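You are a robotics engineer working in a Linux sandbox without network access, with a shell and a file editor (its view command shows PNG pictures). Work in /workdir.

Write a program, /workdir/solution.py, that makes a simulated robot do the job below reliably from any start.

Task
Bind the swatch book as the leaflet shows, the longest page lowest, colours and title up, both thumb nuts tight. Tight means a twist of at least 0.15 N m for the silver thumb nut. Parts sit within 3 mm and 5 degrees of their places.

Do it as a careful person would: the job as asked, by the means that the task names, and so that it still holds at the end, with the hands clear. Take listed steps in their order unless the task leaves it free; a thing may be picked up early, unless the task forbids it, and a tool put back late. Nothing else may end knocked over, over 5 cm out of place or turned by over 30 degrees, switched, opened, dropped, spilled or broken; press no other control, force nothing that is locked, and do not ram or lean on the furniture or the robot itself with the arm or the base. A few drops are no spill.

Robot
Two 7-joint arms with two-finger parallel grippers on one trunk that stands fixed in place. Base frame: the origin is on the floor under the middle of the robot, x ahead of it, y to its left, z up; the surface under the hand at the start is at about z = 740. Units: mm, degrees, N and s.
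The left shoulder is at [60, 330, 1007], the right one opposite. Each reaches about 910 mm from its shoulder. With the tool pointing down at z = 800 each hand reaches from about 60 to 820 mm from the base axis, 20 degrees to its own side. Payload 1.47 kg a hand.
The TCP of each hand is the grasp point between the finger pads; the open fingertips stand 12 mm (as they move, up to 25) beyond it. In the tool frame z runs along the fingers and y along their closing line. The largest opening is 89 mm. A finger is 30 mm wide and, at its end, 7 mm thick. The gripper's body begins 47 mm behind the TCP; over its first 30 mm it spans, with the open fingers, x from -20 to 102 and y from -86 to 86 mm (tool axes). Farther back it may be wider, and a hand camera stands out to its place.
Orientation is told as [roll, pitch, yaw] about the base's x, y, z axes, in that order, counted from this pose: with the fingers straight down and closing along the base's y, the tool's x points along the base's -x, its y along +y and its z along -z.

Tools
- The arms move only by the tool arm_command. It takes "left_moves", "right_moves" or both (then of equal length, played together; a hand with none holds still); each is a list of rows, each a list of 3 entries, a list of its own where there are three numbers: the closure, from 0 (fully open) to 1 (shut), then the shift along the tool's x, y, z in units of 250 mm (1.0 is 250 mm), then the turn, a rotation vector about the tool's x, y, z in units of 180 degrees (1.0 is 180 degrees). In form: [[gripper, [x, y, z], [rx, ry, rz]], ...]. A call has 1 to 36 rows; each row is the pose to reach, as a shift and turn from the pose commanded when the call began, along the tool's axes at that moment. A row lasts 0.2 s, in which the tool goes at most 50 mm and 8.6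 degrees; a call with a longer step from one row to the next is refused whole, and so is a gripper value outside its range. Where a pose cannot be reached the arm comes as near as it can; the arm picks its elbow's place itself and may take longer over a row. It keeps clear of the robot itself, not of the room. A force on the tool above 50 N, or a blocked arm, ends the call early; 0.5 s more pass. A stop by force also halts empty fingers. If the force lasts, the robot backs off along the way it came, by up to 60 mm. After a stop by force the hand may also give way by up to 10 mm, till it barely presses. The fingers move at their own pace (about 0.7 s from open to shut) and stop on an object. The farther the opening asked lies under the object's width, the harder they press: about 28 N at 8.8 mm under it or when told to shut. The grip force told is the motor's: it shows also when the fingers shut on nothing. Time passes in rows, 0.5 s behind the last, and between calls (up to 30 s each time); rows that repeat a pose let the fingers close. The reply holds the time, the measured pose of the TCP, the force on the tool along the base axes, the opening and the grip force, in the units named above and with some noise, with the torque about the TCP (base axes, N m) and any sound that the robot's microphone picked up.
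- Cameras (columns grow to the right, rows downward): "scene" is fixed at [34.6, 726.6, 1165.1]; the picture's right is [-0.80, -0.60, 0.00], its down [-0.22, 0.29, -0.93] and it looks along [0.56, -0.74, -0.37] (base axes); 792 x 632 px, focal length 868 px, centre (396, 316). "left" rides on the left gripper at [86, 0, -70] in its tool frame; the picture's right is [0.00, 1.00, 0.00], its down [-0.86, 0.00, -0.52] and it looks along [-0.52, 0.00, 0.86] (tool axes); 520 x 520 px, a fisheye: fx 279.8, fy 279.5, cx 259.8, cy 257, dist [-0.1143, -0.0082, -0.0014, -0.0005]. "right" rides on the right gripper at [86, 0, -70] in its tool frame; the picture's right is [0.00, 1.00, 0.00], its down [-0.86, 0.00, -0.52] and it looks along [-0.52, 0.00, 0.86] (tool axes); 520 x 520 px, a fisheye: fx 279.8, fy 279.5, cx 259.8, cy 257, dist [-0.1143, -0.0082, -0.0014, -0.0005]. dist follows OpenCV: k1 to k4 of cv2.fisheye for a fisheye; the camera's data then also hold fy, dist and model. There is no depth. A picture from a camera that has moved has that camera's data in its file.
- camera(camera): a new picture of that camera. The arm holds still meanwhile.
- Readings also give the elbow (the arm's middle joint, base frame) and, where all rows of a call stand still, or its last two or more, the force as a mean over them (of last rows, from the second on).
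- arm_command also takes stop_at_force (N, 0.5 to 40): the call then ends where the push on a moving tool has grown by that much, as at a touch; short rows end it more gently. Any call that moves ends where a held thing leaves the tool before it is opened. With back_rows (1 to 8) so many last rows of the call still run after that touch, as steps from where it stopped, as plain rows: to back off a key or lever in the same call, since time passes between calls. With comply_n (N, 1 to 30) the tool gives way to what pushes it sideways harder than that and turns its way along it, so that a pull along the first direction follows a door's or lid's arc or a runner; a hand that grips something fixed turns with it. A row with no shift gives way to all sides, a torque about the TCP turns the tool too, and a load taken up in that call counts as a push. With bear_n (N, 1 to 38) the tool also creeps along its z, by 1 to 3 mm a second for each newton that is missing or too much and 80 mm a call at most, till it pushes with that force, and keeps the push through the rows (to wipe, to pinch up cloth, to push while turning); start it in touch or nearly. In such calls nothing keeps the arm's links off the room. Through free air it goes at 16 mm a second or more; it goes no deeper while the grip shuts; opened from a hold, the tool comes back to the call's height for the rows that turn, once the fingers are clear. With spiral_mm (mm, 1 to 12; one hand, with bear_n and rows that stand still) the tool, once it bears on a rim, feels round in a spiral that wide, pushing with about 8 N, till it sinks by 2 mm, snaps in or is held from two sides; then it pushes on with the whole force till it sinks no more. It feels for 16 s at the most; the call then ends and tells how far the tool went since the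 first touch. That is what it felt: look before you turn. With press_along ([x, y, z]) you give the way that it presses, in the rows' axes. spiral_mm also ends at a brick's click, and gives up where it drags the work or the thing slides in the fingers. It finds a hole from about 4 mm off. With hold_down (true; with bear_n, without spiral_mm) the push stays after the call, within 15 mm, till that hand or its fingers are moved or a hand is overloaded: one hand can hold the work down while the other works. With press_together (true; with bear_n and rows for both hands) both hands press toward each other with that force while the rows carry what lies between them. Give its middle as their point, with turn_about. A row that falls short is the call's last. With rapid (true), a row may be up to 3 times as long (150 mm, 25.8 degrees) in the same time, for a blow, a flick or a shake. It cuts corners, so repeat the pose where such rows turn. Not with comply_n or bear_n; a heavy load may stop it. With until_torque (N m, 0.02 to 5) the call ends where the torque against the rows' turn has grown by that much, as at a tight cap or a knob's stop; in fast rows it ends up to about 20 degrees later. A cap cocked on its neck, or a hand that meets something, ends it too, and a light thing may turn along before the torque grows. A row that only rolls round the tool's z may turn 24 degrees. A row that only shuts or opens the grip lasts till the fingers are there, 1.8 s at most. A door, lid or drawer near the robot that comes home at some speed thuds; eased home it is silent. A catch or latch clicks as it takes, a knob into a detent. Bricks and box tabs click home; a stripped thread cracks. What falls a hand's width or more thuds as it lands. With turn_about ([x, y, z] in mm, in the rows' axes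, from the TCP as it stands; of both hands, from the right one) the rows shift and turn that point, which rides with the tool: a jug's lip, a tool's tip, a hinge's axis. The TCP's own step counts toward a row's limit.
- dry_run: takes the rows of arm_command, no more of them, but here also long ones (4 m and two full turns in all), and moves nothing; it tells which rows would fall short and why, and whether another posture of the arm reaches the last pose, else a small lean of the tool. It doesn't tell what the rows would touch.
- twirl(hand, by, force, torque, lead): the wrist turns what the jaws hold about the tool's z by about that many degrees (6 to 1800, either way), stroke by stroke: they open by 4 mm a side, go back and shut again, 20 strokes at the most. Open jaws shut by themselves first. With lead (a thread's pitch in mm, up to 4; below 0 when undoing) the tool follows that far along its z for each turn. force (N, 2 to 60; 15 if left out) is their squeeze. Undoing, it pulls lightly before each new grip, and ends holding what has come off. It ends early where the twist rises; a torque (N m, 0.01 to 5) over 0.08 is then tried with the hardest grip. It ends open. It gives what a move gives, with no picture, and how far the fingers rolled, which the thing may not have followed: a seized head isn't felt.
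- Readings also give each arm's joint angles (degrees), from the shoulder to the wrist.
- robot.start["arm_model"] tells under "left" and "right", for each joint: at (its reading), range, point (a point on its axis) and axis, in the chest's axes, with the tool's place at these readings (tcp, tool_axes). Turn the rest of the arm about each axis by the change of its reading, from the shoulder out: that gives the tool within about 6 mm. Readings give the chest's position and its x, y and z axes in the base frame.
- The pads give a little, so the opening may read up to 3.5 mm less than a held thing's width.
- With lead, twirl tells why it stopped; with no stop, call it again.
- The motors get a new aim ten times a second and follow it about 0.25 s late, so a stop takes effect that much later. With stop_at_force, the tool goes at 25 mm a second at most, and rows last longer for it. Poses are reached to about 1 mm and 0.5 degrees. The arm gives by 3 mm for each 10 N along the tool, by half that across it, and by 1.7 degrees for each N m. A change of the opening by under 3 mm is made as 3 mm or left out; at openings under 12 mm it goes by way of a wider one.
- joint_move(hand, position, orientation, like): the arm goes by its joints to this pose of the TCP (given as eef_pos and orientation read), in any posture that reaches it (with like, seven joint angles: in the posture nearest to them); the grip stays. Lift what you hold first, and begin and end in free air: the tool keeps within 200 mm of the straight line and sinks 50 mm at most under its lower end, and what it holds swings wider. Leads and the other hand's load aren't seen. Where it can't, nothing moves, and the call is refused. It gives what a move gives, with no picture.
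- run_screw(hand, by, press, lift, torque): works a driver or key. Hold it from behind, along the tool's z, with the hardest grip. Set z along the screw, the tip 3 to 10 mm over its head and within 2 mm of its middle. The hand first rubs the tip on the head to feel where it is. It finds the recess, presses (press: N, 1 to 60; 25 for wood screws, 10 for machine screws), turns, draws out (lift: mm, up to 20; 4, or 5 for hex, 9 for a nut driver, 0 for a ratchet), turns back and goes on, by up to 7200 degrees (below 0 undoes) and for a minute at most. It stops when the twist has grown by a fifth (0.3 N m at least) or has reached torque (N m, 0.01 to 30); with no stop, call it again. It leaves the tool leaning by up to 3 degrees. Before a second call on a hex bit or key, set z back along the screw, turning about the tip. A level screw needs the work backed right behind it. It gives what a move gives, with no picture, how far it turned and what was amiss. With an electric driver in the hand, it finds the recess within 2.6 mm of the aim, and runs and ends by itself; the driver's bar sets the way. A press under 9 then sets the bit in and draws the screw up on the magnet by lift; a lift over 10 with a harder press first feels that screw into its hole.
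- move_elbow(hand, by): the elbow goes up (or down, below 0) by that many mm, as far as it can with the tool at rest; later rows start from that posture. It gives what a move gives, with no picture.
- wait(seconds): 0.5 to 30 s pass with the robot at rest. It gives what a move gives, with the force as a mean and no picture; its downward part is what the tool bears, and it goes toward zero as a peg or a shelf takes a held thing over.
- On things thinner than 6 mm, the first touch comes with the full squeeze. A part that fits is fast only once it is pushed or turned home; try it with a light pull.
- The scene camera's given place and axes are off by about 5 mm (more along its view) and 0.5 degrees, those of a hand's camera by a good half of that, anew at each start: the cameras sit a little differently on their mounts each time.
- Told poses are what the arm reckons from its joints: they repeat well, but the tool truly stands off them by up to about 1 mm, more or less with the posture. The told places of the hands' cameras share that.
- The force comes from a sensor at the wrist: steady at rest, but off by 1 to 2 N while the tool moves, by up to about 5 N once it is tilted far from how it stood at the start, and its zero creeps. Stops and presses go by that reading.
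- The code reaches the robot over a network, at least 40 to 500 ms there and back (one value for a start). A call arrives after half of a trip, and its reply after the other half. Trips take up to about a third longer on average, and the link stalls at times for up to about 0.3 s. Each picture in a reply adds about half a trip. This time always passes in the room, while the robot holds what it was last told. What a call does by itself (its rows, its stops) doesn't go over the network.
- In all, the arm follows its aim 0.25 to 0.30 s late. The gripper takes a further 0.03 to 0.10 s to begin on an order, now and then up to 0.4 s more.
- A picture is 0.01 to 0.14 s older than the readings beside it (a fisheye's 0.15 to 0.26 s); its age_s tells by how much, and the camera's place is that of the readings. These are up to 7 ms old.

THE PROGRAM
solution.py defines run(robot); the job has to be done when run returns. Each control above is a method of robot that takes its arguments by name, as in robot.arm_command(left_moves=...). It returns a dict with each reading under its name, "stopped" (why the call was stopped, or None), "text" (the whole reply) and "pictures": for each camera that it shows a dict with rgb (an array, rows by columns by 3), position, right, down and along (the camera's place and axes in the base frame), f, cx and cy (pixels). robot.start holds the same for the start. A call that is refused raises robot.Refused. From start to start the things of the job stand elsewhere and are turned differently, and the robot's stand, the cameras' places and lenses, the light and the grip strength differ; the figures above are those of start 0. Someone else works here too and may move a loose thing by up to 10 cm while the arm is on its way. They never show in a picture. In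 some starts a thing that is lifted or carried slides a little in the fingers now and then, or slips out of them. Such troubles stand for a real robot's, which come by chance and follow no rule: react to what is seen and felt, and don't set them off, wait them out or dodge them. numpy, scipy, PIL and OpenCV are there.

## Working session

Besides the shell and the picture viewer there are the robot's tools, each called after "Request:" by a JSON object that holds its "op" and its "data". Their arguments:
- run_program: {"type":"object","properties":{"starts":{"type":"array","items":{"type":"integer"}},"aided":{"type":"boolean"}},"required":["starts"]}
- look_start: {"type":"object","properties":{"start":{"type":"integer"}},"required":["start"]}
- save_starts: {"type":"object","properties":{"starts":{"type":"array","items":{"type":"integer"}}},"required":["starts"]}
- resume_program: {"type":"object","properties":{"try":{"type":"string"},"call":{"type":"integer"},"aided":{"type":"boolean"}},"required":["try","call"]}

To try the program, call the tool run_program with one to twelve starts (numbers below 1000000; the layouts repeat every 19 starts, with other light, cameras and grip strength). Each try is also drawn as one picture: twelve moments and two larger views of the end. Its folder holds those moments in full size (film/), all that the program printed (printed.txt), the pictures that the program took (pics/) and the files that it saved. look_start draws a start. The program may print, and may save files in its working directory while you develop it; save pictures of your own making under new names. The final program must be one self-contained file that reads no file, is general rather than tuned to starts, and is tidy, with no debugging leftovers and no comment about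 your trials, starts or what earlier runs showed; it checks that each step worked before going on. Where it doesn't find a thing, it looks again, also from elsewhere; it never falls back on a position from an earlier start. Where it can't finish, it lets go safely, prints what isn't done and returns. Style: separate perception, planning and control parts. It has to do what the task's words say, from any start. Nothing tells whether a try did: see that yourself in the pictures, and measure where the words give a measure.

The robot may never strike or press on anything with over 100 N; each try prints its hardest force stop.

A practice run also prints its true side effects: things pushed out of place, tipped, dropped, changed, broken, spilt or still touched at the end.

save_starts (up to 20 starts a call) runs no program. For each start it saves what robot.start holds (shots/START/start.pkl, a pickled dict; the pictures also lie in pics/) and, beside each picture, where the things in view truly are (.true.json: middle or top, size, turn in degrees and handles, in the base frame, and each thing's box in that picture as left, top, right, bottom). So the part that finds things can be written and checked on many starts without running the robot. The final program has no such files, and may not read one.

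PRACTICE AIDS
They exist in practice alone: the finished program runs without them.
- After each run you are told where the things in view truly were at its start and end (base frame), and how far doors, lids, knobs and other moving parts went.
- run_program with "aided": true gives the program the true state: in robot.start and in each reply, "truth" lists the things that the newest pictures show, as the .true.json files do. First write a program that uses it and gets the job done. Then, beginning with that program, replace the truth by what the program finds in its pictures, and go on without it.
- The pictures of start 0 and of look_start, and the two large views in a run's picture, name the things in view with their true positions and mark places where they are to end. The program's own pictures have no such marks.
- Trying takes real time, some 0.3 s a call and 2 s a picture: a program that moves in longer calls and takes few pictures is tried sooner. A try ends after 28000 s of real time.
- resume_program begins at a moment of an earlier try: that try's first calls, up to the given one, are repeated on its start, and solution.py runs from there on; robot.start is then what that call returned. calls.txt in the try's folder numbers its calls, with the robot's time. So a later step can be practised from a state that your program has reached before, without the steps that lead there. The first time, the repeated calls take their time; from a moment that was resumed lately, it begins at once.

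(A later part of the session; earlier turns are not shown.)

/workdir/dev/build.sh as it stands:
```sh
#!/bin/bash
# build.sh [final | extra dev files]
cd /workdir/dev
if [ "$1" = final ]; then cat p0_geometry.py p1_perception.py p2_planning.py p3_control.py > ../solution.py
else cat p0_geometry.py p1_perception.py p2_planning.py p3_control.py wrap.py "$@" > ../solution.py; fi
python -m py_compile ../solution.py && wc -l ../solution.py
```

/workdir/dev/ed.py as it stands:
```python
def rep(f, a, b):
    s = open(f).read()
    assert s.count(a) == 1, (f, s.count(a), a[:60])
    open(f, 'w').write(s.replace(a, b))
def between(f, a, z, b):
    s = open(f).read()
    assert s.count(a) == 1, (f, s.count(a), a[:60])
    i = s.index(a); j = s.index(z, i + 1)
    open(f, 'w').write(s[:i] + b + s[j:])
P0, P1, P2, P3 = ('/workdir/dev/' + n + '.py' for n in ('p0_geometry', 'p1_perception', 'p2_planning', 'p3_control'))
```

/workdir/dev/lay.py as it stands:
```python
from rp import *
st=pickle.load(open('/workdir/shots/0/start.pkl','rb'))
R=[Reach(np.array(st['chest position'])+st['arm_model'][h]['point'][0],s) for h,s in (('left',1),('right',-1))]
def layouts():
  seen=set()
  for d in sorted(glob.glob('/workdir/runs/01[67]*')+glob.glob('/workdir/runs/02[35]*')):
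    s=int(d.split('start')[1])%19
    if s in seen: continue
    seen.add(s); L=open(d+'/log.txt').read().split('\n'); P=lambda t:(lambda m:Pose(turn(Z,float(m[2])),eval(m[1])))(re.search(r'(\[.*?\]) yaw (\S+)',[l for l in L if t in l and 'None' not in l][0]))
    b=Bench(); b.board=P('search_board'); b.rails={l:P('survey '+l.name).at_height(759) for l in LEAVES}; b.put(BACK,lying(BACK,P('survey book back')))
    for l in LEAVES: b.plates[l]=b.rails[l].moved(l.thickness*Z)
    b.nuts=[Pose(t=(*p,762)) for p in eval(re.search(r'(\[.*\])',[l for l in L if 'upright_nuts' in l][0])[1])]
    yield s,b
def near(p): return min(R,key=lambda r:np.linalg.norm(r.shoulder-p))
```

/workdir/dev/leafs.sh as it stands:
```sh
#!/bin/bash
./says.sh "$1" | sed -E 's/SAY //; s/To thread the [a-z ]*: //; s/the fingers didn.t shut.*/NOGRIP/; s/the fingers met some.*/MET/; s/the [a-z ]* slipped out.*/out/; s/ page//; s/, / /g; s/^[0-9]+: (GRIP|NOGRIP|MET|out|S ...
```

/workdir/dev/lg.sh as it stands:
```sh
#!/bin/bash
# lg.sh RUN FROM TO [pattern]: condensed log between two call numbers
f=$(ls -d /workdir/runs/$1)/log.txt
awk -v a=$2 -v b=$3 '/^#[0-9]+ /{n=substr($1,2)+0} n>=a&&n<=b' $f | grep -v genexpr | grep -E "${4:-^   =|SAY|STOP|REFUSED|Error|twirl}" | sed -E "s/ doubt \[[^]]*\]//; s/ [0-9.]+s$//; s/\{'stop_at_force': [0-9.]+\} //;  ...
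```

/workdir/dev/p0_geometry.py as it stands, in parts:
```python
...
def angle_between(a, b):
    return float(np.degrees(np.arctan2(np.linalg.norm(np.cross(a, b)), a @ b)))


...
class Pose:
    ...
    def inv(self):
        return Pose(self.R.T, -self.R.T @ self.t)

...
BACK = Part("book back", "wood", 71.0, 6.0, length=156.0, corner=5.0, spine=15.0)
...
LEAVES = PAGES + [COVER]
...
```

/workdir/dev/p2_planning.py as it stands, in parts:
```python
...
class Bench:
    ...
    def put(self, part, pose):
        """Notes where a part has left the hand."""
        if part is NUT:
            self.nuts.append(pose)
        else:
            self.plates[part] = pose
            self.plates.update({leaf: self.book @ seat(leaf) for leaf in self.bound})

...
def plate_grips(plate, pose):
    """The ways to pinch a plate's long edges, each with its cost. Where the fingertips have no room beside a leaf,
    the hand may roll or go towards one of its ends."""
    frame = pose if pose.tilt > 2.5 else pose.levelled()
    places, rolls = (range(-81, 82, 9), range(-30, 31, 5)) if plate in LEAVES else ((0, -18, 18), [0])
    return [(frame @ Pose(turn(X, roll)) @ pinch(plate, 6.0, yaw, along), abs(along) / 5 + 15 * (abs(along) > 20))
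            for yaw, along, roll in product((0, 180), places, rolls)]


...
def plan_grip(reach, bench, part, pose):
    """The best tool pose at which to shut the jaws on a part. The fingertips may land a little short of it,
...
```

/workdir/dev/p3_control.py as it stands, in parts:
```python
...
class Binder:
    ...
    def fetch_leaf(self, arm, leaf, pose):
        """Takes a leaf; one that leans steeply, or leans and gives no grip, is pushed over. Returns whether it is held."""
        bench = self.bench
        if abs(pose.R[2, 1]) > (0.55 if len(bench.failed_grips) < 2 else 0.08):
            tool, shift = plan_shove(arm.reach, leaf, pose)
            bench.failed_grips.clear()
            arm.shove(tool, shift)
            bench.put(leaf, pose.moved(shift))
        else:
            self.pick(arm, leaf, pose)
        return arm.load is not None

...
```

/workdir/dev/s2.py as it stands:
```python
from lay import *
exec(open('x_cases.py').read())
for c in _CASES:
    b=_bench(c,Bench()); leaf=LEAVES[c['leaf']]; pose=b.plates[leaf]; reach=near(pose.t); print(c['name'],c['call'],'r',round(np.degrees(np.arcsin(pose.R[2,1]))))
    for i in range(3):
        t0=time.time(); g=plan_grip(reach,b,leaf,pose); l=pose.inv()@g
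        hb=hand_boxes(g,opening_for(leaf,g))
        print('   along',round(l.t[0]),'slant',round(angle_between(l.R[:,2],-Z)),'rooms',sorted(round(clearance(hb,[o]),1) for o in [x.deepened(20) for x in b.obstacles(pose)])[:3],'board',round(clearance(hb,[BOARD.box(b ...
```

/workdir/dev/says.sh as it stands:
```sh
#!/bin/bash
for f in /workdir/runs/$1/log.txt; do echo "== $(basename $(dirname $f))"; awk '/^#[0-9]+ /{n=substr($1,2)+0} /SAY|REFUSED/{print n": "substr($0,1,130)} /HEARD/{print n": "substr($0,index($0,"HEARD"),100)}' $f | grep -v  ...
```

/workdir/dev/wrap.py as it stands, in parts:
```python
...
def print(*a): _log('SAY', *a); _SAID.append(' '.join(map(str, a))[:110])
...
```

```bash
cd /workdir/dev && ./leafs.sh '032*'; W=130 ./lg.sh 032_start12 0 60 'feel<take|set_jaws<take'
```

```text
032_start12|6 [157 56 3] y-2 r29 p-0|GRIP -27 30 1|NOGRIP|24 [157 59 4] y-2 r38 p0|SHOVE|38 [156 52 -2] y-1 r-0 p-0|GRIP -27 0 0
#7 t771 r 1 set_jaws<take<take2<pick<fetch_leaf pos [682.9 -6.0 817.7] rpy [0.2 0.0 -79.6] w 35.2 F [-1.6 -1.4 1.0] J [22 59 10 51
#10 t777 r 16 feel<take<take2<pick<fetch_leaf pos [639.0 13.4 773.3] rpy [-0.5 0.2 -79.7] w 35.2 F [-1.6 -1.8 1.7] J [23 54 11 68 
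#12 t779 r 1 set_jaws<take<take2<pick<fetch_leaf pos [638.0 14.1 773.5] rpy [-0.6 0.2 -79.6] w 16.5 F [-2.3 -1.7 2.7] J [23 54 11 
#13 t781 r 1 set_jaws<take<take2<pick<fetch_leaf pos [638.0 14.1 773.4] rpy [-0.6 0.2 -79.6] w 34.3 F [-1.8 -1.8 0.8] J [23 54 11 
#39 t829 r 1 set_jaws<take<take2<pick<fetch_leaf pos [664.9 -9.3 818.6] rpy [0.0 -0.1 -79.8] w 34.8 F [-1.6 -1.4 1.1] J [18 54 16 
#47 t839 r 16 feel<take<take2<pick<fetch_leaf pos [635.2 12.7 772.8] rpy [0.0 0.1 -79.0] w 34.8 F [-1.4 -1.3 1.3] J [20 53 16 70 -
#49 t841 r 1 set_jaws<take<take2<pick<fetch_leaf pos [635.1 12.9 773.4] rpy [0.0 0.1 -79.0] w 27.3 F [-1.6 -1.6 2.9] J [20 53 16 7
```

```bash
cd /workdir/dev && sed -n 1,400p p1_perception.py
```

```text
# ======================================================================================
# Perception: pictures
# ======================================================================================

HUES = {"blue": 247.0, "teal": 205.0, "orange": 60.0, "pink": 10.0}
BOARD_GREY = np.float32([0.972, 0.972, 1.056])

# The title in the middle of the cover, 1 mm to a character, with the spine at the top.
TITLE = np.float32([[".:+#".index(ink) for ink in line] for line in reversed([
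    "..................................................................",
    ".............:++...................................+#:............",
    ".............+#+:.........................+#+.....:##+............",
    "............:++::........................:+++.....+++:............",
    "...:+:......++++:........................++::....:+++:............",
    "...+#:......+++:.........................++::....:#++.............",
    "....:......:##+:.......:................:##+:..:.:#+:....::...:...",
    "..:++:+++#+:#####:....++..+::++:++.:###+####++##++#+##::###:.##:..",
    "..:#+:####+:#+++#:...:#+..++:++:#++++++.:+:.:+++++#+#+:++++::##...",
    "..:#+:##++::##+++....+##:.+++#+:+##+::+.:+..:+...+#++::+#+::+##+..",
    "..:#++#+++++#+##:...:+:+++##+##+:.++:+++##+:+#+:+##:+++##::+++##:.",
    "..:####::####++##:..+++#####+:#+..:##+##:+#########:+#######+###:.",
    "...::::..::.:..::.....:+:................................:...:+:..",
    "..................................................................",
])])


def camera_pose(picture):
    axes = np.array([picture["right"], picture["down"], picture["along"]], float).T
    left, _, right = np.linalg.svd(axes)
    return Pose(left @ right, picture["position"])


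def balanced(rgb, gains):
    """A picture with gains on its colours; they fade towards the highlights, which may be clipped."""
    return rgb * (gains + (1 - gains) * (rgb / 255) ** 4)


def look_map(rgb, look):
    """A picture that is high where a surface of that look is."""
    red, green, blue = np.moveaxis(rgb, -1, 0)
    light, redness, yellowness = (red + green + blue) / 3, red - green, (red + green) / 2 - blue
    if look in HUES:
        c, s = np.cos(np.radians(HUES[look])), np.sin(np.radians(HUES[look]))
        return np.maximum(c * redness + s * yellowness - 0.7 * np.abs(c * yellowness - s * redness), 0)
    if look == "black":
        # Where it shines it is as light as the board, but still a little redder.
        return 2 * np.clip(redness, -10, 10) - light - np.maximum(np.hypot(redness, yellowness) - 15, 0)
    return {"wood": 0.5 * light + 0.7 * yellowness, "board": -light, "light": light}[look]


class View:
    """One picture of a hand camera, with the tool's pose and the boxes that stand in front of it."""

    def __init__(self, picture, correction, gains, tool, blockers):
        self.tool = tool
        self.told = camera_pose(picture)
        self.pose = self.told @ correction
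        self.rgb = balanced(np.asarray(picture["rgb"], np.float32), gains)
        self.focal = np.array([picture["f"], picture["fy"]], float)
        self.centre = np.array([picture["cx"], picture["cy"]], float)
        self.distortion = np.array(picture["dist"], float)
        self.blockers = list(blockers)
        self._maps = {}

    def balance(self, board):
        """Takes out the colour cast, so that the board shows its own grey; returns the gains that did so."""
        points = grid(board, BOARD.length - 20, BOARD.width - 20, 6.0)
        colours = np.abs(sample(self.rgb, self.project(points))[self.sees(points)]) + 1
        gains = BOARD_GREY / np.median(colours / colours.mean(-1, keepdims=True), axis=0)
        self.rgb, self._maps = balanced(self.rgb, gains), {}
        return gains

    def map(self, look):
        if look not in self._maps:
            self._maps[look] = look_map(self.rgb, look).astype(np.float32)
        return self._maps[look]

    def project(self, points, pose=None):
        pose = pose or self.pose
        q = (points - pose.t) @ pose.R
        radial = np.maximum(np.hypot(q[..., 0], q[..., 1]), 1e-9)
        angle = np.minimum(np.arctan2(radial, q[..., 2]), 1.4)
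        bent = angle * np.polyval([*self.distortion[::-1], 1.0], angle ** 2)
        return q[..., :2] * (bent / radial)[..., None] * self.focal + self.centre

    def sees(self, points, blockers=()):
        seen = np.linalg.norm(self.project(points) - self.centre, axis=-1) < 0.475 * len(self.rgb)
        for box in [*self.blockers, *blockers]:
            seen &= ~box.hides(self.pose.t, points)
        return seen

    def values(self, look, points):
        return sample(self.map(look), self.project(points))

    def pixels_per_mm(self, point):
        return self.focal[0] / np.linalg.norm(point - self.pose.t)


def sample(image, pixels):
    pixels = pixels.astype(np.float32)
    return cv2.remap(image, pixels[..., 0], pixels[..., 1], cv2.INTER_CUBIC, borderMode=cv2.BORDER_REPLICATE)


def grid(pose, length, width, step):
    """Points over a rectangle in the pose's xy plane; columns run along x, rows along y."""
    x, y = np.meshgrid(np.arange(-length / 2, length / 2 + 1e-6, step), np.arange(-width / 2, width / 2 + 1e-6, step))
    return pose @ np.stack([x, y, np.zeros_like(x)], -1)


def pattern_scores(view, pattern, step, pose, reach):
    """How well a pattern of light in the pose's plane fits when shifted by up to `reach` (x, y) mm."""
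    size = (np.array(pattern.shape[::-1]) - 1 + 2 * np.ceil(np.asarray(reach) / step)) * step
    return cv2.matchTemplate(view.values("light", grid(pose, *size, step)), pattern, cv2.TM_CCOEFF_NORMED)


def best_shift(scores, step):
    """The highest score, and its shift from the middle of the scores in mm."""
    row, column = np.unravel_index(np.argmax(scores[1:-1, 1:-1]), np.array(scores.shape) - 2)
    near = scores[row:row + 3, column:column + 3]
    cell = np.array([column + parabola_top(*near[1]), row + parabola_top(*near[:, 1])]) + 1
    return float(near[1, 1]), np.append(cell - (np.array(scores.shape[::-1]) - 1) / 2, 0.0) * step


def parabola_top(before, top, after):
    return np.clip(0.5 * (before - after) / np.minimum(before - 2 * top + after, -1e-6), -1, 1)


# ======================================================================================
# Perception: fitting a part's edges to pictures
# ======================================================================================

@dataclass
class Contour:
    """Edge points of a part in its own frame. `sign` is 1 where the look map falls outwards, 0 where
    it may go either way; `group` tells the outline (0) from holes (1)."""
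    points: np.ndarray
    normals: np.ndarray
    tangents: np.ndarray
    sign: np.ndarray
    group: np.ndarray

    def only(self, keep):
        return Contour(*(column[keep] for column in vars(self).values()))

    def in_picture(self, view, pose):
        """The pixels of the points, and the way that the edge runs there."""
        at = view.project(pose @ self.points)
        return at, unit(view.project(pose @ (self.points + 0.1 * self.tangents)) - at)


def circle(count):
    angles = (np.arange(count) + 0.5) * 2 * np.pi / count
    return np.stack([np.cos(angles), np.sin(angles), np.zeros(count)], -1)


def plate_contour(plate, eye):
    """The edges of a plate that tell its place, for an eye given in the plate's frame."""
    points, normals = [], []
    margin = 0.2 if plate in PAGES else 0.0  # a page's colour stops just short of its rim
    for normal, out, span in ((X, plate.length, plate.width), (Y, plate.width, plate.length)):
        free = span / 2 - plate.corner - 1
        along = np.linspace(-free, free, int(np.clip(free, 12, 60)))[:, None] * np.cross(Z, normal)
        for side in (-1, 1):
            points.append(side * normal * (out / 2 - margin) + along)
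            normals.append(np.tile(side * normal, (len(along), 1)))
    outline = sum(map(len, points))
    if plate in LEAVES:
        for hole in plate.holes():
            points.append(hole + HOLE_RADIUS * circle(16))
            normals.append(-circle(16))
    points, normals = np.vstack(points), np.vstack(normals)
    group = (np.arange(len(points)) >= outline).astype(int)
    sign = np.ones(len(points))
    if plate is COVER:
        # Its side faces are black like its top, so its edge is where the side face ends.
        side_seen = ((eye - points) * normals).sum(-1) > 0
        points[side_seen & (group == 0), 2] = -plate.thickness
        sign[group == 1] = 0
    return Contour(points, normals, np.cross(Z, normals), sign, group)


def nut_hides(eye, points):
    """Which points of a nut lie behind its own body; all in the nut's frame."""
    rays = points[:, None] + np.arange(1, NUT.width, 1.5)[:, None] * unit(eye - points)[:, None]
    radial, depth = np.linalg.norm(rays[..., :2], axis=-1), -rays[..., 2]
    radius = np.where(depth < NUT_DISC - 0.6, NUT.width / 2 - 0.5, BOSS_RADIUS - 0.3)
    return ((depth > 0.6) & (depth < NUT.thickness - 0.6) & (radial < radius)).any(1)


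def nut_contour(eye):
    """The edges of a nut that show to an eye given in the nut's frame."""
    sight, near, radius = unit(eye), unit(eye * (1, 1, 0)), NUT.width / 2
    flat, inward, mouth = (0 * Z, -Z, 0 * Z) if eye[2] > -NUT_DISC / 2 else (-NUT_DISC * Z, Z, -NUT.thickness * Z)
    rim, far_rim, boss, bore = circle(40), circle(32)[circle(32) @ sight > 0.35], circle(24), circle(20)
    shining = NUT_CHAMFER * (0.6 + 0.4 * rim @ near)[:, None]  # so much of the chamfer looks like the flat
    rings = [(flat + (radius - NUT_CHAMFER) * rim + shining * (rim + inward), rim, 0),
             (flat + radius * far_rim + (NUT_DISC - NUT_CHAMFER) * inward, far_rim, 0),
             (BOSS_RADIUS * boss - (NUT.thickness - 0.3) * Z, boss, 0)]
    if abs(sight[2]) > 0.35:
        rings.append((mouth + BORE_RADIUS * bore, -bore, 1))
    edges = [(points, normals, np.cross(Z, normals), np.full(len(points), group)) for points, normals, group in rings]
    for flank in np.outer((-1, 1), np.cross(Z, near)) if abs(sight[2]) < 0.75 else ():
        depths = np.array([2, 3.7, 5.3, 7, 10.5, 12.5])[:, None]
        points = np.where(depths < NUT_DISC, radius, BOSS_RADIUS) * flank - depths * Z
        edges.append((points, np.tile(flank, (6, 1)), np.tile(Z, (6, 1)), np.zeros(6, int)))
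    points, normals, tangents, group = map(np.concatenate, zip(*edges))
    return Contour(points, normals, tangents, 1.0 * group, group).only(~nut_hides(eye, points))


@dataclass
class Matches:
    """Edges found in one view, each across its contour point's line in the picture."""
    view: View
    points: np.ndarray
    pixels: np.ndarray
    across: np.ndarray
    weights: np.ndarray
    group: np.ndarray

    def misses(self, pose, camera=None):
        return ((self.view.project(pose @ self.points, camera) - self.pixels) * self.across).sum(-1)


def match_edges(view, look, contour, pose, reach, weakest):
    """Looks for an edge within `reach` mm of each contour point."""
    reach = max(reach * view.pixels_per_mm(pose.t), 2.0)
    at, along = contour.in_picture(view, pose)
    across = np.stack([-along[:, 1], along[:, 0]], -1)
    outward = view.project(pose @ (contour.points + 0.1 * contour.normals)) - at
    across *= np.where((across * outward).sum(-1) < 0, -1.0, 1.0)[:, None]
    offsets = np.arange(-np.ceil(reach) - 3, np.ceil(reach) + 3.1, 0.5)
    line = at[:, None] + offsets[:, None] * across[:, None]
    spread = np.where(contour.group == 0, 1.0, 0.4)[:, None, None] * along[:, None]
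    profile = np.mean([sample(view.map(look), line + k * spread) for k in (-2, -1, 0, 1, 2)], 0)
    fall = -2 * gaussian_filter1d(profile, 1.4, axis=1, order=1, mode="nearest")
    fall = np.where(contour.sign[:, None] == 0, np.abs(fall), fall * contour.sign[:, None])
    peak = (fall >= np.roll(fall, 1, 1)) & (fall > np.roll(fall, -1, 1)) & (np.abs(offsets) <= reach)
    best = np.argmax(np.where(peak, fall * (1 - 0.5 * (offsets / reach) ** 2), -1), 1).clip(1, len(offsets) - 2)
    rows = np.arange(len(at))
    fraction = parabola_top(fall[rows, best - 1], fall[rows, best], fall[rows, best + 1])
    weights = np.where(peak[rows, best], np.clip(fall[rows, best] / weakest - 0.5, 0, 1), 0)
    return Matches(view, contour.points, at + (offsets[best] + 0.5 * fraction)[:, None] * across, across,
                   weights, contour.group)


def match_title(view, pose, reach):
    """Finds each third of the cover's title, and tells it as strong edges to all four sides."""
    found = []
    ways = np.tile([[1.0, 0.0], [-1.0, 0.0], [0.0, 1.0], [0.0, -1.0]], (6, 1))
    for k, third in enumerate(np.hsplit(cv2.resize(TITLE, None, fx=2, fy=2), 3)):
        middle = np.array([(k - 1) * TITLE.shape[1] / 3, 0.0, 0.0])
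        if view.sees(pose @ middle):
            score, shift = best_shift(pattern_scores(view, third, 0.5, pose @ Pose(t=middle), [reach + 1] * 2), 0.5)
            same = np.ones((len(ways), 1))
            found.append(Matches(view, same * middle, same * view.project(pose @ (middle + shift)), ways,
                                 same[:, 0] * np.clip(5 * score - 2.5, 0, 1), same[:, 0] * 2))
    return found


def match_plate(view, plate, pose, reach, blockers=()):
    contour = plate_contour(plate, pose.inv() @ view.pose.t)
    contour = contour.only(view.sees(pose @ contour.points, blockers))
    found = match_title(view, pose, reach) if plate is COVER else []
    if len(contour.points) >= 8 and (plate is not COVER or reach <= 2):  # the cover's edges are faint
        found.append(match_edges(view, plate.look, contour, pose, reach, 2.0 if plate is COVER else 6.0))
    return found


def match_nut(view, pose, reach):
    contour = nut_contour(pose.inv() @ view.pose.t)
    contour = contour.only(view.sees(pose @ contour.points))
    return [match_edges(view, NUT.look, contour, pose, reach, 4.0)] if len(contour.points) >= 8 else []


def robust_solve(misses, weights, start, sigma, scale, rounds=3):
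    """Gauss-Newton on pixel misses, with Cauchy weights and a prior that holds the unknowns near zero."""
    x, sigma = np.array(start, float), np.asarray(sigma, float)
    for _ in range(rounds):
        miss = misses(x)
        jacobian = np.stack([(misses(x + 1e-3 * e) - miss) * 1e3 for e in np.eye(len(x))], -1)
        w = weights / (1 + (miss / scale) ** 2) / max(scale, 0.7) ** 2
        normal = jacobian.T @ (w[:, None] * jacobian) + np.diag(sigma ** -2.0)
        x -= np.linalg.solve(normal, jacobian.T @ (w * miss) + x / sigma ** 2)
    return x, np.sqrt(np.diag(np.linalg.inv(normal)))


@dataclass
class Fit:
    """A fitted pose, the shares of the outline and of the marks (holes or title) that were found, the
    number of contour points in sight, and the uncertainty of each coordinate."""
    pose: Pose
    outline: float
    marks: float
    count: int
    doubt: np.ndarray

    @property
    def sure(self):
        """Whether enough of the outline was found, and on enough sides to fix the place."""
        return self.outline > 0.6 and max(self.doubt[:2]) < 0.4


def fit_edges(views, match, guess, sigma, first_reach):
    """Moves a guessed pose onto the edges that match(view, pose, reach) finds, with an ever shorter reach."""
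    x = np.zeros(7)
    for reach in [r for r in (12, 8, 5, 5, 3, 2) if r <= first_reach] + [1.2, 0.8, 0.6]:
        found = [m for view in views for m in match(view, guess.nudged(x), reach)]
        if not found:
            return Fit(guess, 0.0, 0.0, 0, np.full(6, np.inf))

        def misses(x):
            # The last unknown is the blur's spread of all edges.
            return np.concatenate([m.misses(guess.nudged(x)) + x[6] for m in found])

        weights = np.concatenate([m.weights for m in found])
        x, doubt = robust_solve(misses, weights, x, [*sigma, 0.25], max(0.5, 0.6 * reach))
    hit = weights * (np.abs(misses(x)) < 0.9)
    group = np.concatenate([m.group for m in found])
    shares = [float(hit[group == g].mean()) if (group == g).any() else 0.0 for g in (0, group.max())]
    return Fit(guess.nudged(x), *shares, len(hit), doubt[:6])


FREE = (20, 20, 10, 8, 8, 10)


def fit_plate(views, plate, guess, sigma=FREE, reach=5.0, blockers=()):
    if plate is COVER and len(views) == 1:  # too narrow for its roll to show
        sigma = np.minimum(sigma, (np.inf, np.inf, np.inf, 1.0, np.inf, np.inf))
    return fit_edges(views, lambda view, pose, r: match_plate(view, plate, pose, r, blockers), guess, sigma, reach)


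def fit_nut(views, guess, sigma, reach=2.0):
    return fit_edges(views, match_nut, guess, sigma, reach)


def fit_camera_mount(views, plate, guess):
    """The correction of a hand camera's told pose that makes all views of a lying plate agree.

    Returns it with the plate's pose and the smallest share of edges that a view then finds."""
    x = np.zeros(13)
    sigma = [20, 20, 10, 3, 3, 10, 5, 5, 5, 1, 1, 1, 0.25]
    for reach in (8, 5, 3, 2, 1.2, 0.8, 0.8):
        for view in views:
            view.pose = view.told @ Pose().nudged(x[6:12])
        found = [m for view in views for m in match_plate(view, plate, guess.nudged(x), reach)]

        def misses(x):
            pose, correction = guess.nudged(x), Pose().nudged(x[6:12])
            return [m.misses(pose, m.view.told @ correction) + x[12] for m in found]

        weights = np.concatenate([m.weights for m in found])
        x, _ = robust_solve(lambda x: np.concatenate(misses(x)), weights, x, sigma, max(0.7, 0.6 * reach))
    agreement = min(np.mean(m.weights * (np.abs(miss) < 1.5)) for m, miss in zip(found, misses(x)))
    return Pose().nudged(x[6:12]), guess.nudged(x), float(agreement)


# ======================================================================================
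# Perception: searching for parts
# ======================================================================================

def merged_values(views, look, points):
    """The look at each point, from the nearest view that sees it; neutral where none does."""
    values, nearest = np.full(points.shape[:2], np.nan, np.float32), np.full(points.shape[:2], np.inf)
    for view in views:
        distance = np.where(view.sees(points), np.linalg.norm(points - view.pose.t, axis=-1), np.inf)
        values = np.where(distance < nearest, view.values(look, points), values)
        nearest = np.minimum(nearest, distance)
    seen = np.isfinite(nearest)
    return np.where(seen, values, np.median(values[seen]) if seen.any() else 0.0).astype(np.float32)


def peaks(scores, apart, count):
    """Rows and columns of the highest scores that lie some cells apart."""
    tops = np.argwhere(scores >= cv2.dilate(scores, np.ones((2 * apart + 1,) * 2, np.uint8)))
    return [tuple(top) for top in tops[np.argsort(-scores[tuple(tops.T)])[:count]]]


def plate_scores(values, plate, yaw, step):
    """How well a plate with that yaw fits at each cell of a top view."""
    def mean(image, where):
        return cv2.filter2D(image, -1, np.float32(where / where.sum()), borderType=cv2.BORDER_REPLICATE)

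    span = 2 * step * np.ceil(np.hypot(plate.length, plate.width) / 2 / step + 4)
    x, y, _ = np.moveaxis(np.abs(grid(Pose(turn(Z, -yaw)), span, span, step)), -1, 0)
    beyond = np.maximum(x - plate.length / 2, y - plate.width / 2) / step
    if plate is COVER:  # a light bar in an even, dark face
        face = (beyond < -0.8) & (np.abs(x - POST_SPAN / 2) > NUT.width / 2)
        title = (x < TITLE.shape[1] / 2 - 2) & (y < 4)
        level = mean(values, face)
        return (mean(values, title) - level) / (np.sqrt(np.abs(mean(values ** 2, face) - level ** 2)) + 0.1 * level + 3)
    return mean(values, (beyond < 0) & (beyond > -5)) - mean(values, (beyond > 0) & (beyond < 3))


def plate_candidates(views, plate, area, size, count=3):
    """Level poses, within a rectangle of that size in the area's plane, where the plate may lie."""
    step, yaws = (4.0, np.arange(-30, 31, 1.5)) if plate is BOARD else (2.5, np.arange(0, 180, 4))
    points = grid(area, *size, step)
    values = merged_values(views, "light" if plate is COVER else plate.look, points)
```

```bash
cd /workdir/dev && cat > a.py <<'E'
from ed import *
rep(P2,'range(-30, 31, 5)) if plate','range(-20, 21, 5)) if plate')
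rep(P3,'''(0.55 if len(bench.failed_grips) < 2 else 0.08):''','''np.interp(len(bench.failed_grips), (0, 1, 2), (0.55, 0.4, 0.08)):''')
E
python a.py && python s2.py && cat > s3.py <<'E'
from lay import *
for s,b in layouts():
    out=[]
    for leaf in LEAVES+[BACK]:
        pose=b.plates[leaf]; g=plan_grip(near(pose.t),b,leaf,pose); l=pose.inv()@g
        out.append((round(l.t[0]),round(angle_between(l.R[:,2],-Z))))
        if leaf is not BACK: b.bound.append(leaf); b.put(leaf,pose)
    print(s,*[f'{a}/{c}' for a,c in out],end=' | ')
E
python s3.py
```

```text
027_start15 166 r 19
   along 9 slant 15 rooms [1.7, 3.6, 11.1] board -4.7 0.7s
   along -9 slant 10 rooms [-4.1, -1.1, 3.7] board -6.0 0.7s
   along 18 slant 5 rooms [2.2, 11.2, 12.6] board -6.9 0.7s
027_start17 501 r -16
   along -36 slant 15 rooms [6.8, 31.8, 37.1] board -2.6 0.7s
   along -54 slant 15 rooms [19.1, 21.7, 24.4] board -2.6 0.7s
   along -45 slant 5 rooms [15.2, 28.1, 29.8] board -4.9 0.7s
027_start7 177 r -20
   along -45 slant 20 rooms [3.8, 7.5, 9.6] board -3.9 0.7s
   along -45 slant 20 rooms [3.8, 7.5, 9.6] board -3.9 0.7s
   along -45 slant 20 rooms [3.8, 7.5, 9.6] board -3.9 0.7s
027_start5 150 r -7
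   along 9 slant 0 rooms [0.2, 11.2, 30.0] board -3.1 0.7s
   along 27 slant 0 rooms [0.2, 12.7, 29.0] board -3.2 0.7s
   along -81 slant 5 rooms [5.3, 19.1, 19.9] board -1.7 0.7s
027_start2 249 r 29
   along 0 slant 20 rooms [-3.9, -2.5, 8.9] board 3.5 0.8s
   along -18 slant 20 rooms [-3.8, -2.4, 15.1] board 3.6 0.8s
   along 81 slant 20 rooms [-2.7, 0.6, 9.3] board 3.2 0.8s
027_start12 519 r 30
   along 0 slant 15 rooms [-6.7, 0.9, 46.2] board -7.0 0.7s
   along -18 slant 15 rooms [-6.7, 0.8, 41.3] board -7.0 0.7s
   along 18 slant 15 rooms [-6.7, 0.8, 46.5] board -7.1 0.7s
027_start17 302 r 33
   along 0 slant 20 rooms [-5.3, 11.3, 28.1] board 0.7 0.8s
   along -18 slant 20 rooms [-5.3, 6.3, 28.1] board 0.7 0.7s
   along 18 slant 20 rooms [-5.3, 15.1, 28.1] board 0.7 0.7s
0 0/0 0/0 0/0 0/0 0/0 0/0 | 1 0/0 0/0 0/0 0/0 0/4 0/0 | 2 0/0 0/0 0/0 0/0 9/17 0/0 | 3 0/0 0/0 0/0 0/0 0/0 0/0 | 4 0/0 0/0 0/0 0/0 0/0 0/0 | 5 0/0 0/0 0/0 0/0 0/0 0/0 | 6 0/0 0/0 0/0 0/0 0/0 18/0 | 7 0/0 0/0 0/0 0/0 0/0 0/0 | 8 0/0 0/0 0/0 0/0 0/0 0/0 | 9 0/0 0/0 0/0 0/0 0/0 0/0 | 11 0/0 0/0 0/0 0/0 0/0 0/0 | 13 0/0 0/0 0/0 0/0 0/0 0/0 | 10 0/0 0/0 0/0 0/0 0/0 0/0 | 12 0/0 0/0 0/0 0/0 0/0 0/0 | 14 0/0 0/0 0/0 0/0 0/0 0/0 | 15 0/0 0/0 0/0 0/0 0/0 0/0 | 16 0/0 0/0 0/0 0/0 9/0 0/0 | 17 0/0 0/0 0/0 0/0 0/0 0/0 | 18 0/0 0/0 0/0 0/0 0/0 0/0 | 
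```

```bash
cd /workdir/dev && cat > a.py <<'E'
from ed import *
rep(P3,'''np.interp(len(bench.failed_grips), (0, 1, 2), (0.55, 0.4, 0.08)):''','''(0.45 if len(bench.failed_grips) < 2 else 0.08):''')
E
python a.py && ./build.sh x_leaf.py
```

```text
1957 ../solution.py
```

Request:
{"op": "run_program", "data": {"starts": [0,2,5,7,11,15,17,20], "aided": true}}

```text
start 0: the program ran to its end; ended at 777 s after 452 calls; force stops 0; side effects: none; picture: runs/033_start0/film.png
truly, at the start (base frame, mm): blue swatch page middle [612.0, 275.0, 760.0], turned -80.0 degrees; teal swatch page middle [512.0, -142.0, 760.0], turned -85.0 degrees; orange swatch page middle [601.0, -130.0, 760.0], turned -81.0 degrees; pink swatch page middle [523.0, 263.0, 760.0], turned -84.0 degrees; black book cover middle [680.0, -119.0, 761.0], turned -83.0 degrees; silver thumb nut middle [671.0, 306.0, 755.0], turned -129.0 degrees; silver thumb nut middle [395.0, 175.0, 748.0], turned 153.0 degrees; swatch book back middle [576.0, 68.0, 763.0], turned -82.0 degrees; grey project board middle [569.0, 67.0, 749.0], turned -82.0 degrees
truly, at the end (base frame, mm): blue swatch page middle [569.0, 64.0, 755.0], turned -84.0 degrees; teal swatch page middle [518.0, 27.0, 753.0], turned -84.0 degrees; orange swatch page middle [601.0, -130.0, 760.0], turned -81.0 degrees; pink swatch page middle [523.0, 263.0, 760.0], turned -84.0 degrees; black book cover middle [680.0, -119.0, 761.0], turned -83.0 degrees; silver thumb nut middle [671.0, 306.0, 755.0], turned -129.0 degrees; silver thumb nut middle [394.0, 175.0, 748.0], turned 153.0 degrees
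Not done: thread the teal page; thread t [452 calls, 777.3 s, real 1120]

start 2: the program ran to its end; ended at 1309 s after 716 calls; force stops 0; side effects: none; picture: runs/033_start2/film.png
truly, at the start (base frame, mm): blue swatch page middle [707.0, 297.0, 760.0], turned -75.0 degrees; teal swatch page middle [644.0, -127.0, 760.0], turned -80.0 degrees; orange swatch page middle [732.0, -108.0, 760.0], turned -76.0 degrees; pink swatch page middle [619.0, 277.0, 760.0], turned -79.0 degrees; black book cover middle [810.0, -90.0, 761.0], turned -78.0 degrees; silver thumb nut middle [494.0, 328.0, 755.0], turned 67.0 degrees; silver thumb nut middle [556.0, 19.0, 755.0], turned -175.0 degrees
truly, at the end (base frame, mm): blue swatch page middle [693.0, 88.0, 758.0], turned -77.0 degrees; teal swatch page middle [697.0, 89.0, 761.0], turned -77.0 degrees; orange swatch page middle [698.0, 75.0, 749.0], turned -76.0 degrees; pink swatch page middle [618.0, 277.0, 760.0], turned -82.0 degrees; black book cover middle [810.0, -90.0, 761.0], turned -78.0 degrees; silver thumb nut middle [494.0, 328.0, 755.0], turned 67.0 degrees; silver thumb nut middle [555.0, 19.0, 755.0], turned -175.0 degrees
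Not done: thread the orange page; thread [716 calls, 1308.9 s, real 1862]

start 5: the program ran to its end; ended at 1247 s after 761 calls; force stops 0; side effects: none; picture: runs/033_start5/film.png
truly, at the start (base frame, mm): blue swatch page middle [579.0, 269.0, 760.0], turned -81.0 degrees; teal swatch page middle [477.0, -148.0, 760.0], turned -86.0 degrees; orange swatch page middle [566.0, -136.0, 760.0], turned -82.0 degrees; pink swatch page middle [490.0, 257.0, 760.0], turned -85.0 degrees; black book cover middle [645.0, -126.0, 761.0], turned -84.0 degrees; silver thumb nut middle [411.0, 135.0, 755.0], turned 150.0 degrees; silver thumb nut middle [366.0, 211.0, 755.0], turned 165.0 degrees; swatch book back middle [542.0, 62.0, 763.0], turned -83.0 degrees; grey project board middle [535.0, 61.0, 749.0], turned -83.0 degrees
truly, at the end (base frame, mm): blue swatch page middle [553.0, 65.0, 755.0], turned -77.0 degrees; teal swatch page middle [557.0, 66.0, 758.0], turned -77.0 degrees; orange swatch page middle [561.0, 67.0, 761.0], turned -77.0 degrees; pink swatch page middle [565.0, 67.0, 764.0], turned -77.0 degrees; black book cover middle [504.0, 41.0, 750.0], turned -76.0 degrees
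Not done: thread the cover; tighten the  [761 calls, 1246.7 s, real 1841]

start 7: the program ran to its end; ended at 746 s after 459 calls; force stops 0; side effects: none; picture: runs/033_start7/film.png
truly, at the start (base frame, mm): blue swatch page middle [534.0, 173.0, 760.0], turned -92.0 degrees; teal swatch page middle [348.0, -214.0, 760.0], turned -97.0 degrees; orange swatch page middle [438.0, -221.0, 760.0], turned -93.0 degrees; pink swatch page middle [444.0, 180.0, 760.0], turned -96.0 degrees; black book cover middle [518.0, -227.0, 761.0], turned -95.0 degrees; silver thumb nut middle [310.0, 245.0, 750.0], turned 119.0 degrees; silver thumb nut middle [308.0, -29.0, 755.0], turned -154.0 degrees; swatch book back middle [455.0, -21.0, 763.0], turned -94.0 degrees; grey project board middle [448.0, -21.0, 749.0], turned -94.0 degrees; swatch book leaflet middle [732.0, -78.0, 873.0], turned -96.0 degrees
truly, at the end (base frame, mm): blue swatch page middle [459.0, -19.0, 755.0], turned -95.0 degrees; teal swatch page middle [514.0, -36.0, 749.0], turned -95.0 degrees; orange swatch page middle [438.0, -221.0, 760.0], turned -93.0 degrees; pink swatch page middle [444.0, 180.0, 760.0], turned -96.0 degrees; black book cover middle [518.0, -227.0, 761.0], turned -95.0 degrees; silver thumb nut middle [310.0, 245.0, 750.0], turned 119.0 degrees; silver thumb nut middle [308.0, -29.0, 755.0], turned -154.0 degrees
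Not done: thread the teal page; thread t [459 calls, 746.0 s, real 1086]

start 11: the program ran to its end; ended at 473 s after 254 calls; force stops 0; side effects: none; picture: runs/033_start11/film.png
truly, at the start (base frame, mm): blue swatch page middle [716.0, 106.0, 760.0], turned -98.0 degrees; teal swatch page middle [496.0, -262.0, 760.0], turned -103.0 degrees; orange swatch page middle [584.0, -277.0, 760.0], turned -99.0 degrees; pink swatch page middle [628.0, 121.0, 760.0], turned -102.0 degrees; black book cover middle [663.0, -291.0, 761.0], turned -101.0 degrees; silver thumb nut middle [509.0, 9.0, 755.0], turned -111.0 degrees; silver thumb nut middle [756.0, -12.0, 755.0], turned 108.0 degrees; swatch book back middle [620.0, -81.0, 763.0], turned -100.0 degrees; grey project board middle [613.0, -79.0, 749.0], turned -100.0 degrees
truly, at the end (base frame, mm): blue swatch page middle [716.0, 106.0, 760.0], turned -98.0 degrees; teal swatch page middle [496.0, -262.0, 760.0], turned -103.0 degrees; orange swatch page middle [584.0, -277.0, 760.0], turned -99.0 degrees; pink swatch page middle [628.0, 121.0, 760.0], turned -102.0 degrees; black book cover middle [663.0, -291.0, 761.0], turned -101.0 degrees; silver thumb nut middle [509.0, 9.0, 755.0], turned -111.0 degrees; silver thumb nut middle [756.0, -12.0, 755.0], turned 108.0 degrees; beech feed block middle [707.0, 697.0, 765.0], turned -97.0 degrees; black hand wheel middle [817.0, 663.0, 782.0], turned -110.0 degrees; black bearing clamp middle [701.0, 779.0, 748.0], turned -96.0 degrees; silver bearing block middle [709.0, 829.0, 759.0], turned -99.0 degrees
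Not done: find the parts; thread the blu [254 calls, 472.8 s, real 533]

start 15: the program ran to its end; ended at 661 s after 396 calls; force stops 0; side effects: none; picture: runs/033_start15/film.png
truly, at the start (base frame, mm): blue swatch page middle [524.0, 214.0, 760.0], turned -86.0 degrees; teal swatch page middle [383.0, -191.0, 760.0], turned -91.0 degrees; orange swatch page middle [473.0, -188.0, 760.0], turned -87.0 degrees; pink swatch page middle [434.0, 211.0, 760.0], turned -90.0 degrees; black book cover middle [553.0, -185.0, 761.0], turned -89.0 degrees; silver thumb nut middle [372.0, 290.0, 755.0], turned 37.0 degrees; silver thumb nut middle [388.0, 71.0, 755.0], turned 26.0 degrees; swatch book back middle [467.0, 12.0, 763.0], turned -88.0 degrees; grey project board middle [461.0, 12.0, 749.0], turned -88.0 degrees; swatch book leaflet middle [750.0, 34.0, 873.0], turned -87.0 degrees
truly, at the end (base frame, mm): blue swatch page middle [472.0, 15.0, 755.0], turned -90.0 degrees; teal swatch page middle [527.0, -1.0, 753.0], turned -90.0 degrees; orange swatch page middle [475.0, -187.0, 760.0], turned -84.0 degrees; pink swatch page middle [434.0, 211.0, 760.0], turned -90.0 degrees; black book cover middle [553.0, -185.0, 761.0], turned -89.0 degrees; silver thumb nut middle [372.0, 290.0, 755.0], turned 37.0 degrees; silver thumb nut middle [388.0, 71.0, 755.0], turned 26.0 degrees; black hand wheel middle [510.0, 780.0, 782.0], turned -99.0 degrees; beech feed block middle [394.0, 791.0, 765.0], turned -85.0 degrees; parts rest middle [506.0, 870.0, 751.0], turned -88.0 degrees; black bearing clamp middle [371.0, 871.0, 748.0], turned -85.0 degrees; white bed plate middle [528.0, 896.0, 765.0], turned 2.0 degrees
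Not done: thread the teal page; thread t [396 calls, 660.5 s, real 953]

start 17: the program ran to its end; ended at 1019 s after 511 calls; force stops 0; side effects: none; picture: runs/033_start17/film.png
truly, at the start (base frame, mm): blue swatch page middle [639.0, 270.0, 760.0], turned -84.0 degrees; teal swatch page middle [512.0, -140.0, 760.0], turned -89.0 degrees; orange swatch page middle [602.0, -133.0, 760.0], turned -85.0 degrees; pink swatch page middle [549.0, 264.0, 760.0], turned -88.0 degrees; black book cover middle [682.0, -128.0, 761.0], turned -87.0 degrees; silver thumb nut middle [479.0, 63.0, 755.0], turned 22.0 degrees; silver thumb nut middle [672.0, -8.0, 755.0], turned -115.0 degrees; swatch book back middle [590.0, 66.0, 763.0], turned -86.0 degrees; grey project board middle [583.0, 66.0, 749.0], turned -86.0 degrees
truly, at the end (base frame, mm): blue swatch page middle [599.0, 66.0, 755.0], turned -85.0 degrees; teal swatch page middle [603.0, 66.0, 758.0], turned -85.0 degrees; orange swatch page middle [608.0, 66.0, 761.0], turned -85.0 degrees; pink swatch page middle [612.0, 66.0, 764.0], turned -85.0 degrees; black book cover middle [616.0, 67.0, 768.0], turned -86.0 degrees; silver thumb nut middle [479.0, 63.0, 755.0], turned 22.0 degrees; silver thumb nut middle [672.0, -8.0, 755.0], turned -115.0 degrees; beech feed block middle [489.0, 842.0, 765.0], turned -83.0 degrees; black hand wheel middle [605.0, 835.0, 782.0], turned -97.0 degrees
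The swatch book is bound. [511 calls, 1018.3 s, real 1417]

start 20: the program ran to its end; ended at 1369 s after 670 calls; force stops 0; side effects: none; picture: runs/033_start20/film.png
truly, at the start (base frame, mm): blue swatch page middle [646.0, 297.0, 760.0], turned -75.0 degrees; teal swatch page middle [582.0, -128.0, 760.0], turned -80.0 degrees; orange swatch page middle [670.0, -108.0, 760.0], turned -76.0 degrees; pink swatch page middle [558.0, 277.0, 760.0], turned -79.0 degrees; black book cover middle [748.0, -90.0, 761.0], turned -78.0 degrees; silver thumb nut middle [682.0, 185.0, 755.0], turned -13.0 degrees; silver thumb nut middle [518.0, 216.0, 755.0], turned -160.0 degrees; swatch book back middle [628.0, 88.0, 763.0], turned -77.0 degrees; grey project board middle [621.0, 86.0, 749.0], turned -77.0 degrees
truly, at the end (base frame, mm): blue swatch page middle [636.0, 88.0, 755.0], turned -79.0 degrees; teal swatch page middle [640.0, 89.0, 758.0], turned -79.0 degrees; orange swatch page middle [644.0, 89.0, 761.0], turned -79.0 degrees; pink swatch page middle [648.0, 91.0, 764.0], turned -79.0 degrees; black book cover middle [681.0, 87.0, 753.0], turned -79.0 degrees; silver thumb nut middle [682.0, 185.0, 755.0], turned -13.0 degrees; silver thumb nut middle [518.0, 216.0, 755.0], turned -160.0 degrees
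Not done: thread the cover; tighten the  [670 calls, 1368.4 s, real 2007]
```

```bash
cd /workdir/dev && ./leafs.sh '033*' | cut -c1-330
```

```text
033_start0
  blue|94 [-87 30 20] y2 r-1 p10|GRIP 0 0 10
  blue|125 [-29 93 -4] y16 r-1 p0|GRIP 0 1 0|out|157 [-12 1 16] y0 r31 p-0|SHOVE|179 [-11 0 17] y0 r32 p-0|SHOVE|201 [-11 -15 2] y0 r-1 p-0|GRIP 0 6 5
  teal|252 [31 -30 6] y-1 r17 p-0|GRIP -18 10 7|NOGRIP|275 [32 -31 5] y-0 r17 p0|GRIP 0 5 12|NOGRIP|293 [32 -34 5] y-0 r17 p0|SHOVE|308 [31 -58 0] y-0 r7 p-0|GRIP 0 0 7|NOGRIP|328 [31 -57 0] y-0 r8 p-0|GRIP -18 0 8|NOGRIP|347 [32 -56 1] y-1 r8 p-0|SHOVE|372 [32 -59 1] y-1 r7 p0|GRIP 0 0 7|NOGRIP|392 [33 -58 1] y-1 r8 p0|GRIP 18 
033_start11|32: To find the parts: not found: book back blue teal page orange page|68: To find the parts: not found: book back blue teal page orange page|104: To find the parts: not found: book back blue teal page orange pag|140: To find the parts: not found: book back blue teal page orange pag|176: To find the parts: not found:
033_start15
  blue|87 [-126 42 14] y1 r-1 p10|GRIP 0 0 10
  blue|108 [-118 38 16] y0 r-1 p10|GRIP 18 0 10
  teal|158 [128 -65 5] y-2 r-0 p7|GRIP 0 0 7
  teal|179 [14 31 16] y0 r-60 p0|SHOVE|193 [14 49 2] y0 r-14 p-0|GRIP 0 5 9|NOGRIP|211 [15 52 1] y-1 r-12 p0|GRIP -18 0 12|NOGRIP|234 [15 52 1] y-2 r-11 p0|SHOVE|258 [15 56 -1] y-2 r-7 p0|GRIP 0 0 7|NOGRIP|277 [14 57 -1] y-2 r-7 p0|GRIP -18 0 7|NOGRIP|295 [14 58 0] y-2 r-7 p0|SHOVE|320 [15 58 -1] y-2 r-7 p0|GRIP 0 0 7|NOGRIP|339
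033_start17
  blue|89 [-96 46 5] y6 r-0 p-2|GRIP -10 2 0
  blue|110 [-12 -7 15] y1 r27 p-0|GRIP 0 20 7
  teal|175 [13 -21 7] y2 r-1 p0|GRIP 0 6 5
  teal|196 [7 -17 6] y1 r-0 p-0|GRIP 0 5 5
  orange|249 [12 -9 9] y2 r-2 p0|GRIP 0 7 5
  orange|272 [-11 8 20] y0 r33 p-0|SHOVE|294 [-11 -4 9] y0 r-1 p-0|GRIP 0 6 5
  pink|342 [-50 -1 13] y-7 r-1 p-0|GRIP -63 1 0
  pink|381 [-41 -8 12] y1 r-1 p-0|GRIP -63 1 0
  cover|447 [75 19 22] y1 r7 p-17|GRIP 9 0 19
  cover|469 [46 7 16] y3 r-1 p0|GRIP 63 1 0
033_start2
  blue|120 [-169 104 7] y2 r-1 p1|GRIP -18 1 0
  blue|142 [-117 78 3] y-1 r13 p-0|GRIP 9 10 3|NOGRIP|164 [-117 76 3] y-1 r13 p-0|GRIP 18 0 13|NOGRIP|184 [-117 75 3] y-2 r13 p-0|SHOVE|208 [-116 74 3] y-4 r13 p-0|GRIP 18 10 3|NOGRIP|228 [-116 73 3] y-4 r12 p-0|GRIP 9 0 12|NOGRIP|249 [-115 72 3] y-6 r12 p-0|SHOVE|272 [-115 72 3] y-7 r12 p-1|GRIP 18 10 2
  teal|346 [32 20 23] y-1 r-1 p14|GRIP 0 0 14
  teal|372 [26 23 28] y-1 r-12 p0|GRIP 0 0 12
  orange|451: the orange wasn't found|490: the orange wasn't found|529: the orange wasn't found|569: the orange wasn't found|610: the orange wasn't found|650: the orange wasn't found|690: the orange wasn't found|716: Not done: thread the orange; thread the pink page; thread the cov
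033_start20
  blue|96 [-154 53 7] y1 r-1 p3|GRIP 18 0 3
  blue|126 [-20 -20 1] y0 r-1 p-0|GRIP -81 1 0
  teal|192 [111 -49 8] y-3 r-2 p0|GRIP -9 2 0
  teal|212 [30 -27 6] y-0 r16 p-0|GRIP -18 5 11
  orange|306 [112 -5 8] y9 r-1 p-0|GRIP 0 1 0
  orange|332 [12 -4 8] y1 r-1 p-0|GRIP 81 1 0
  pink|400 [-31 -20 8] y0 r18 p-0|GRIP 18 0 18
  pink|424 [-13 -12 9] y-0 r20 p-0|GRIP 0 5 15
  cover|490 [10 47 1] y-0 r-17 p0 err [-1 0 0] 3|GRIP -18 4 13|MET|506 [10 47 1] y-0 r-17 p0 err [-1 0 0] 3|GRIP 0 7 10|MET|521 [10 47 1] y-0 r-17 p0 err [-1 -1 0] 3|SHOVE|544 [10 47 2] y-0 r-17 p0 err [-1 -1 0] 3|GRIP -18 4 13|MET|561 [10 47 1] y-0 r-16 p0|GRIP 0 6 10|MET|580 [10 47 1] y-0 r-16 p0|SHOVE|603 [10 47 1] y-0 r-16 p
033_start5
  blue|92 [-142 54 8] y1 r-0 p-4|GRIP 18 0 4
  blue|116 [-11 -16 4] y-1 r-1 p-0|GRIP 0 1 0|out|149 [-10 43 14] y-0 r-35 p-0|SHOVE|172 [-10 52 1] y-0 r-7 p-0|GRIP 0 0 7|NOGRIP|195 [-10 50 2] y0 r-7 p-0|GRIP 18 0 7|211: the book isn't where it was|215: While recovering: out
  teal|283 [120 -46 7] y-0 r-3 p0|GRIP -18 0 3
  teal|304 [31 -19 6] y1 r-0 p0|GRIP 72 0 0|out
  orange|372 [12 -16 9] y-2 r-1 p-0|GRIP 0 11 10
  orange|412 [13 -6 10] y-1 r-2 p-0|GRIP 0 7 5
  pink|478 [-83 -12 12] y-2 r12 p-0|GRIP -18 0 12
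  pink|500 [-12 8 22] y-1 r33 p-0|SHOVE|522 [-12 0 12] y-1 r1 p-0|GRIP 0 4 5
  cover|572 [12 -41 2] y-3 r-21 p-2 err [-1 0 -1] 5|GRIP 81 20 2|NOGRIP|597 [13 -42 3] y-4 r18 p-1|GRIP 0 5 13|NOGRIP|616 [12 -45 2] y-3 r16 p-1|SHOVE|639 [12 -47 2] y-1 r16 p-0|GRIP 0 5 11|NOGRIP|659 [12 -49 0] y-1 r14 p-0|GRIP -9 0 14|NOGRIP|678 [13 -45 -1] y-2 r7 p0 err [0 0 1] 7|SHOVE|702 [13 -45 -1] y-2 r4 p0 err [0 0 1] 4|
033_start7
  blue|88 [-22 36 15] y-0 r-43 p0|SHOVE|111 [-22 53 0] y-0 r-7 p-0|GRIP 9 0 7
  blue|133 [12 1 17] y-0 r32 p0|SHOVE|156 [12 -14 2] y-0 r-0 p0|GRIP 0 0 0
  teal|209 [12 35 14] y-0 r-48 p0|SHOVE|232 [12 49 2] y-0 r-13 p0|GRIP 0 5 8|NOGRIP|254 [12 56 2] y0 r-11 p0|GRIP -9 0 11|NOGRIP|275 [11 49 2] y1 r-12 p-0|SHOVE|298 [12 57 0] y-0 r-7 p0|GRIP 0 0 7|NOGRIP|316 [12 59 -1] y-0 r-6 p0|GRIP -18 0 6|NOGRIP|336 [10 65 -3] y-1 r-1 p-0|GRIP 9 4 5|MET|352 [10 65 -3] y-1 r-0 p-0|GRIP 0 15 1
```

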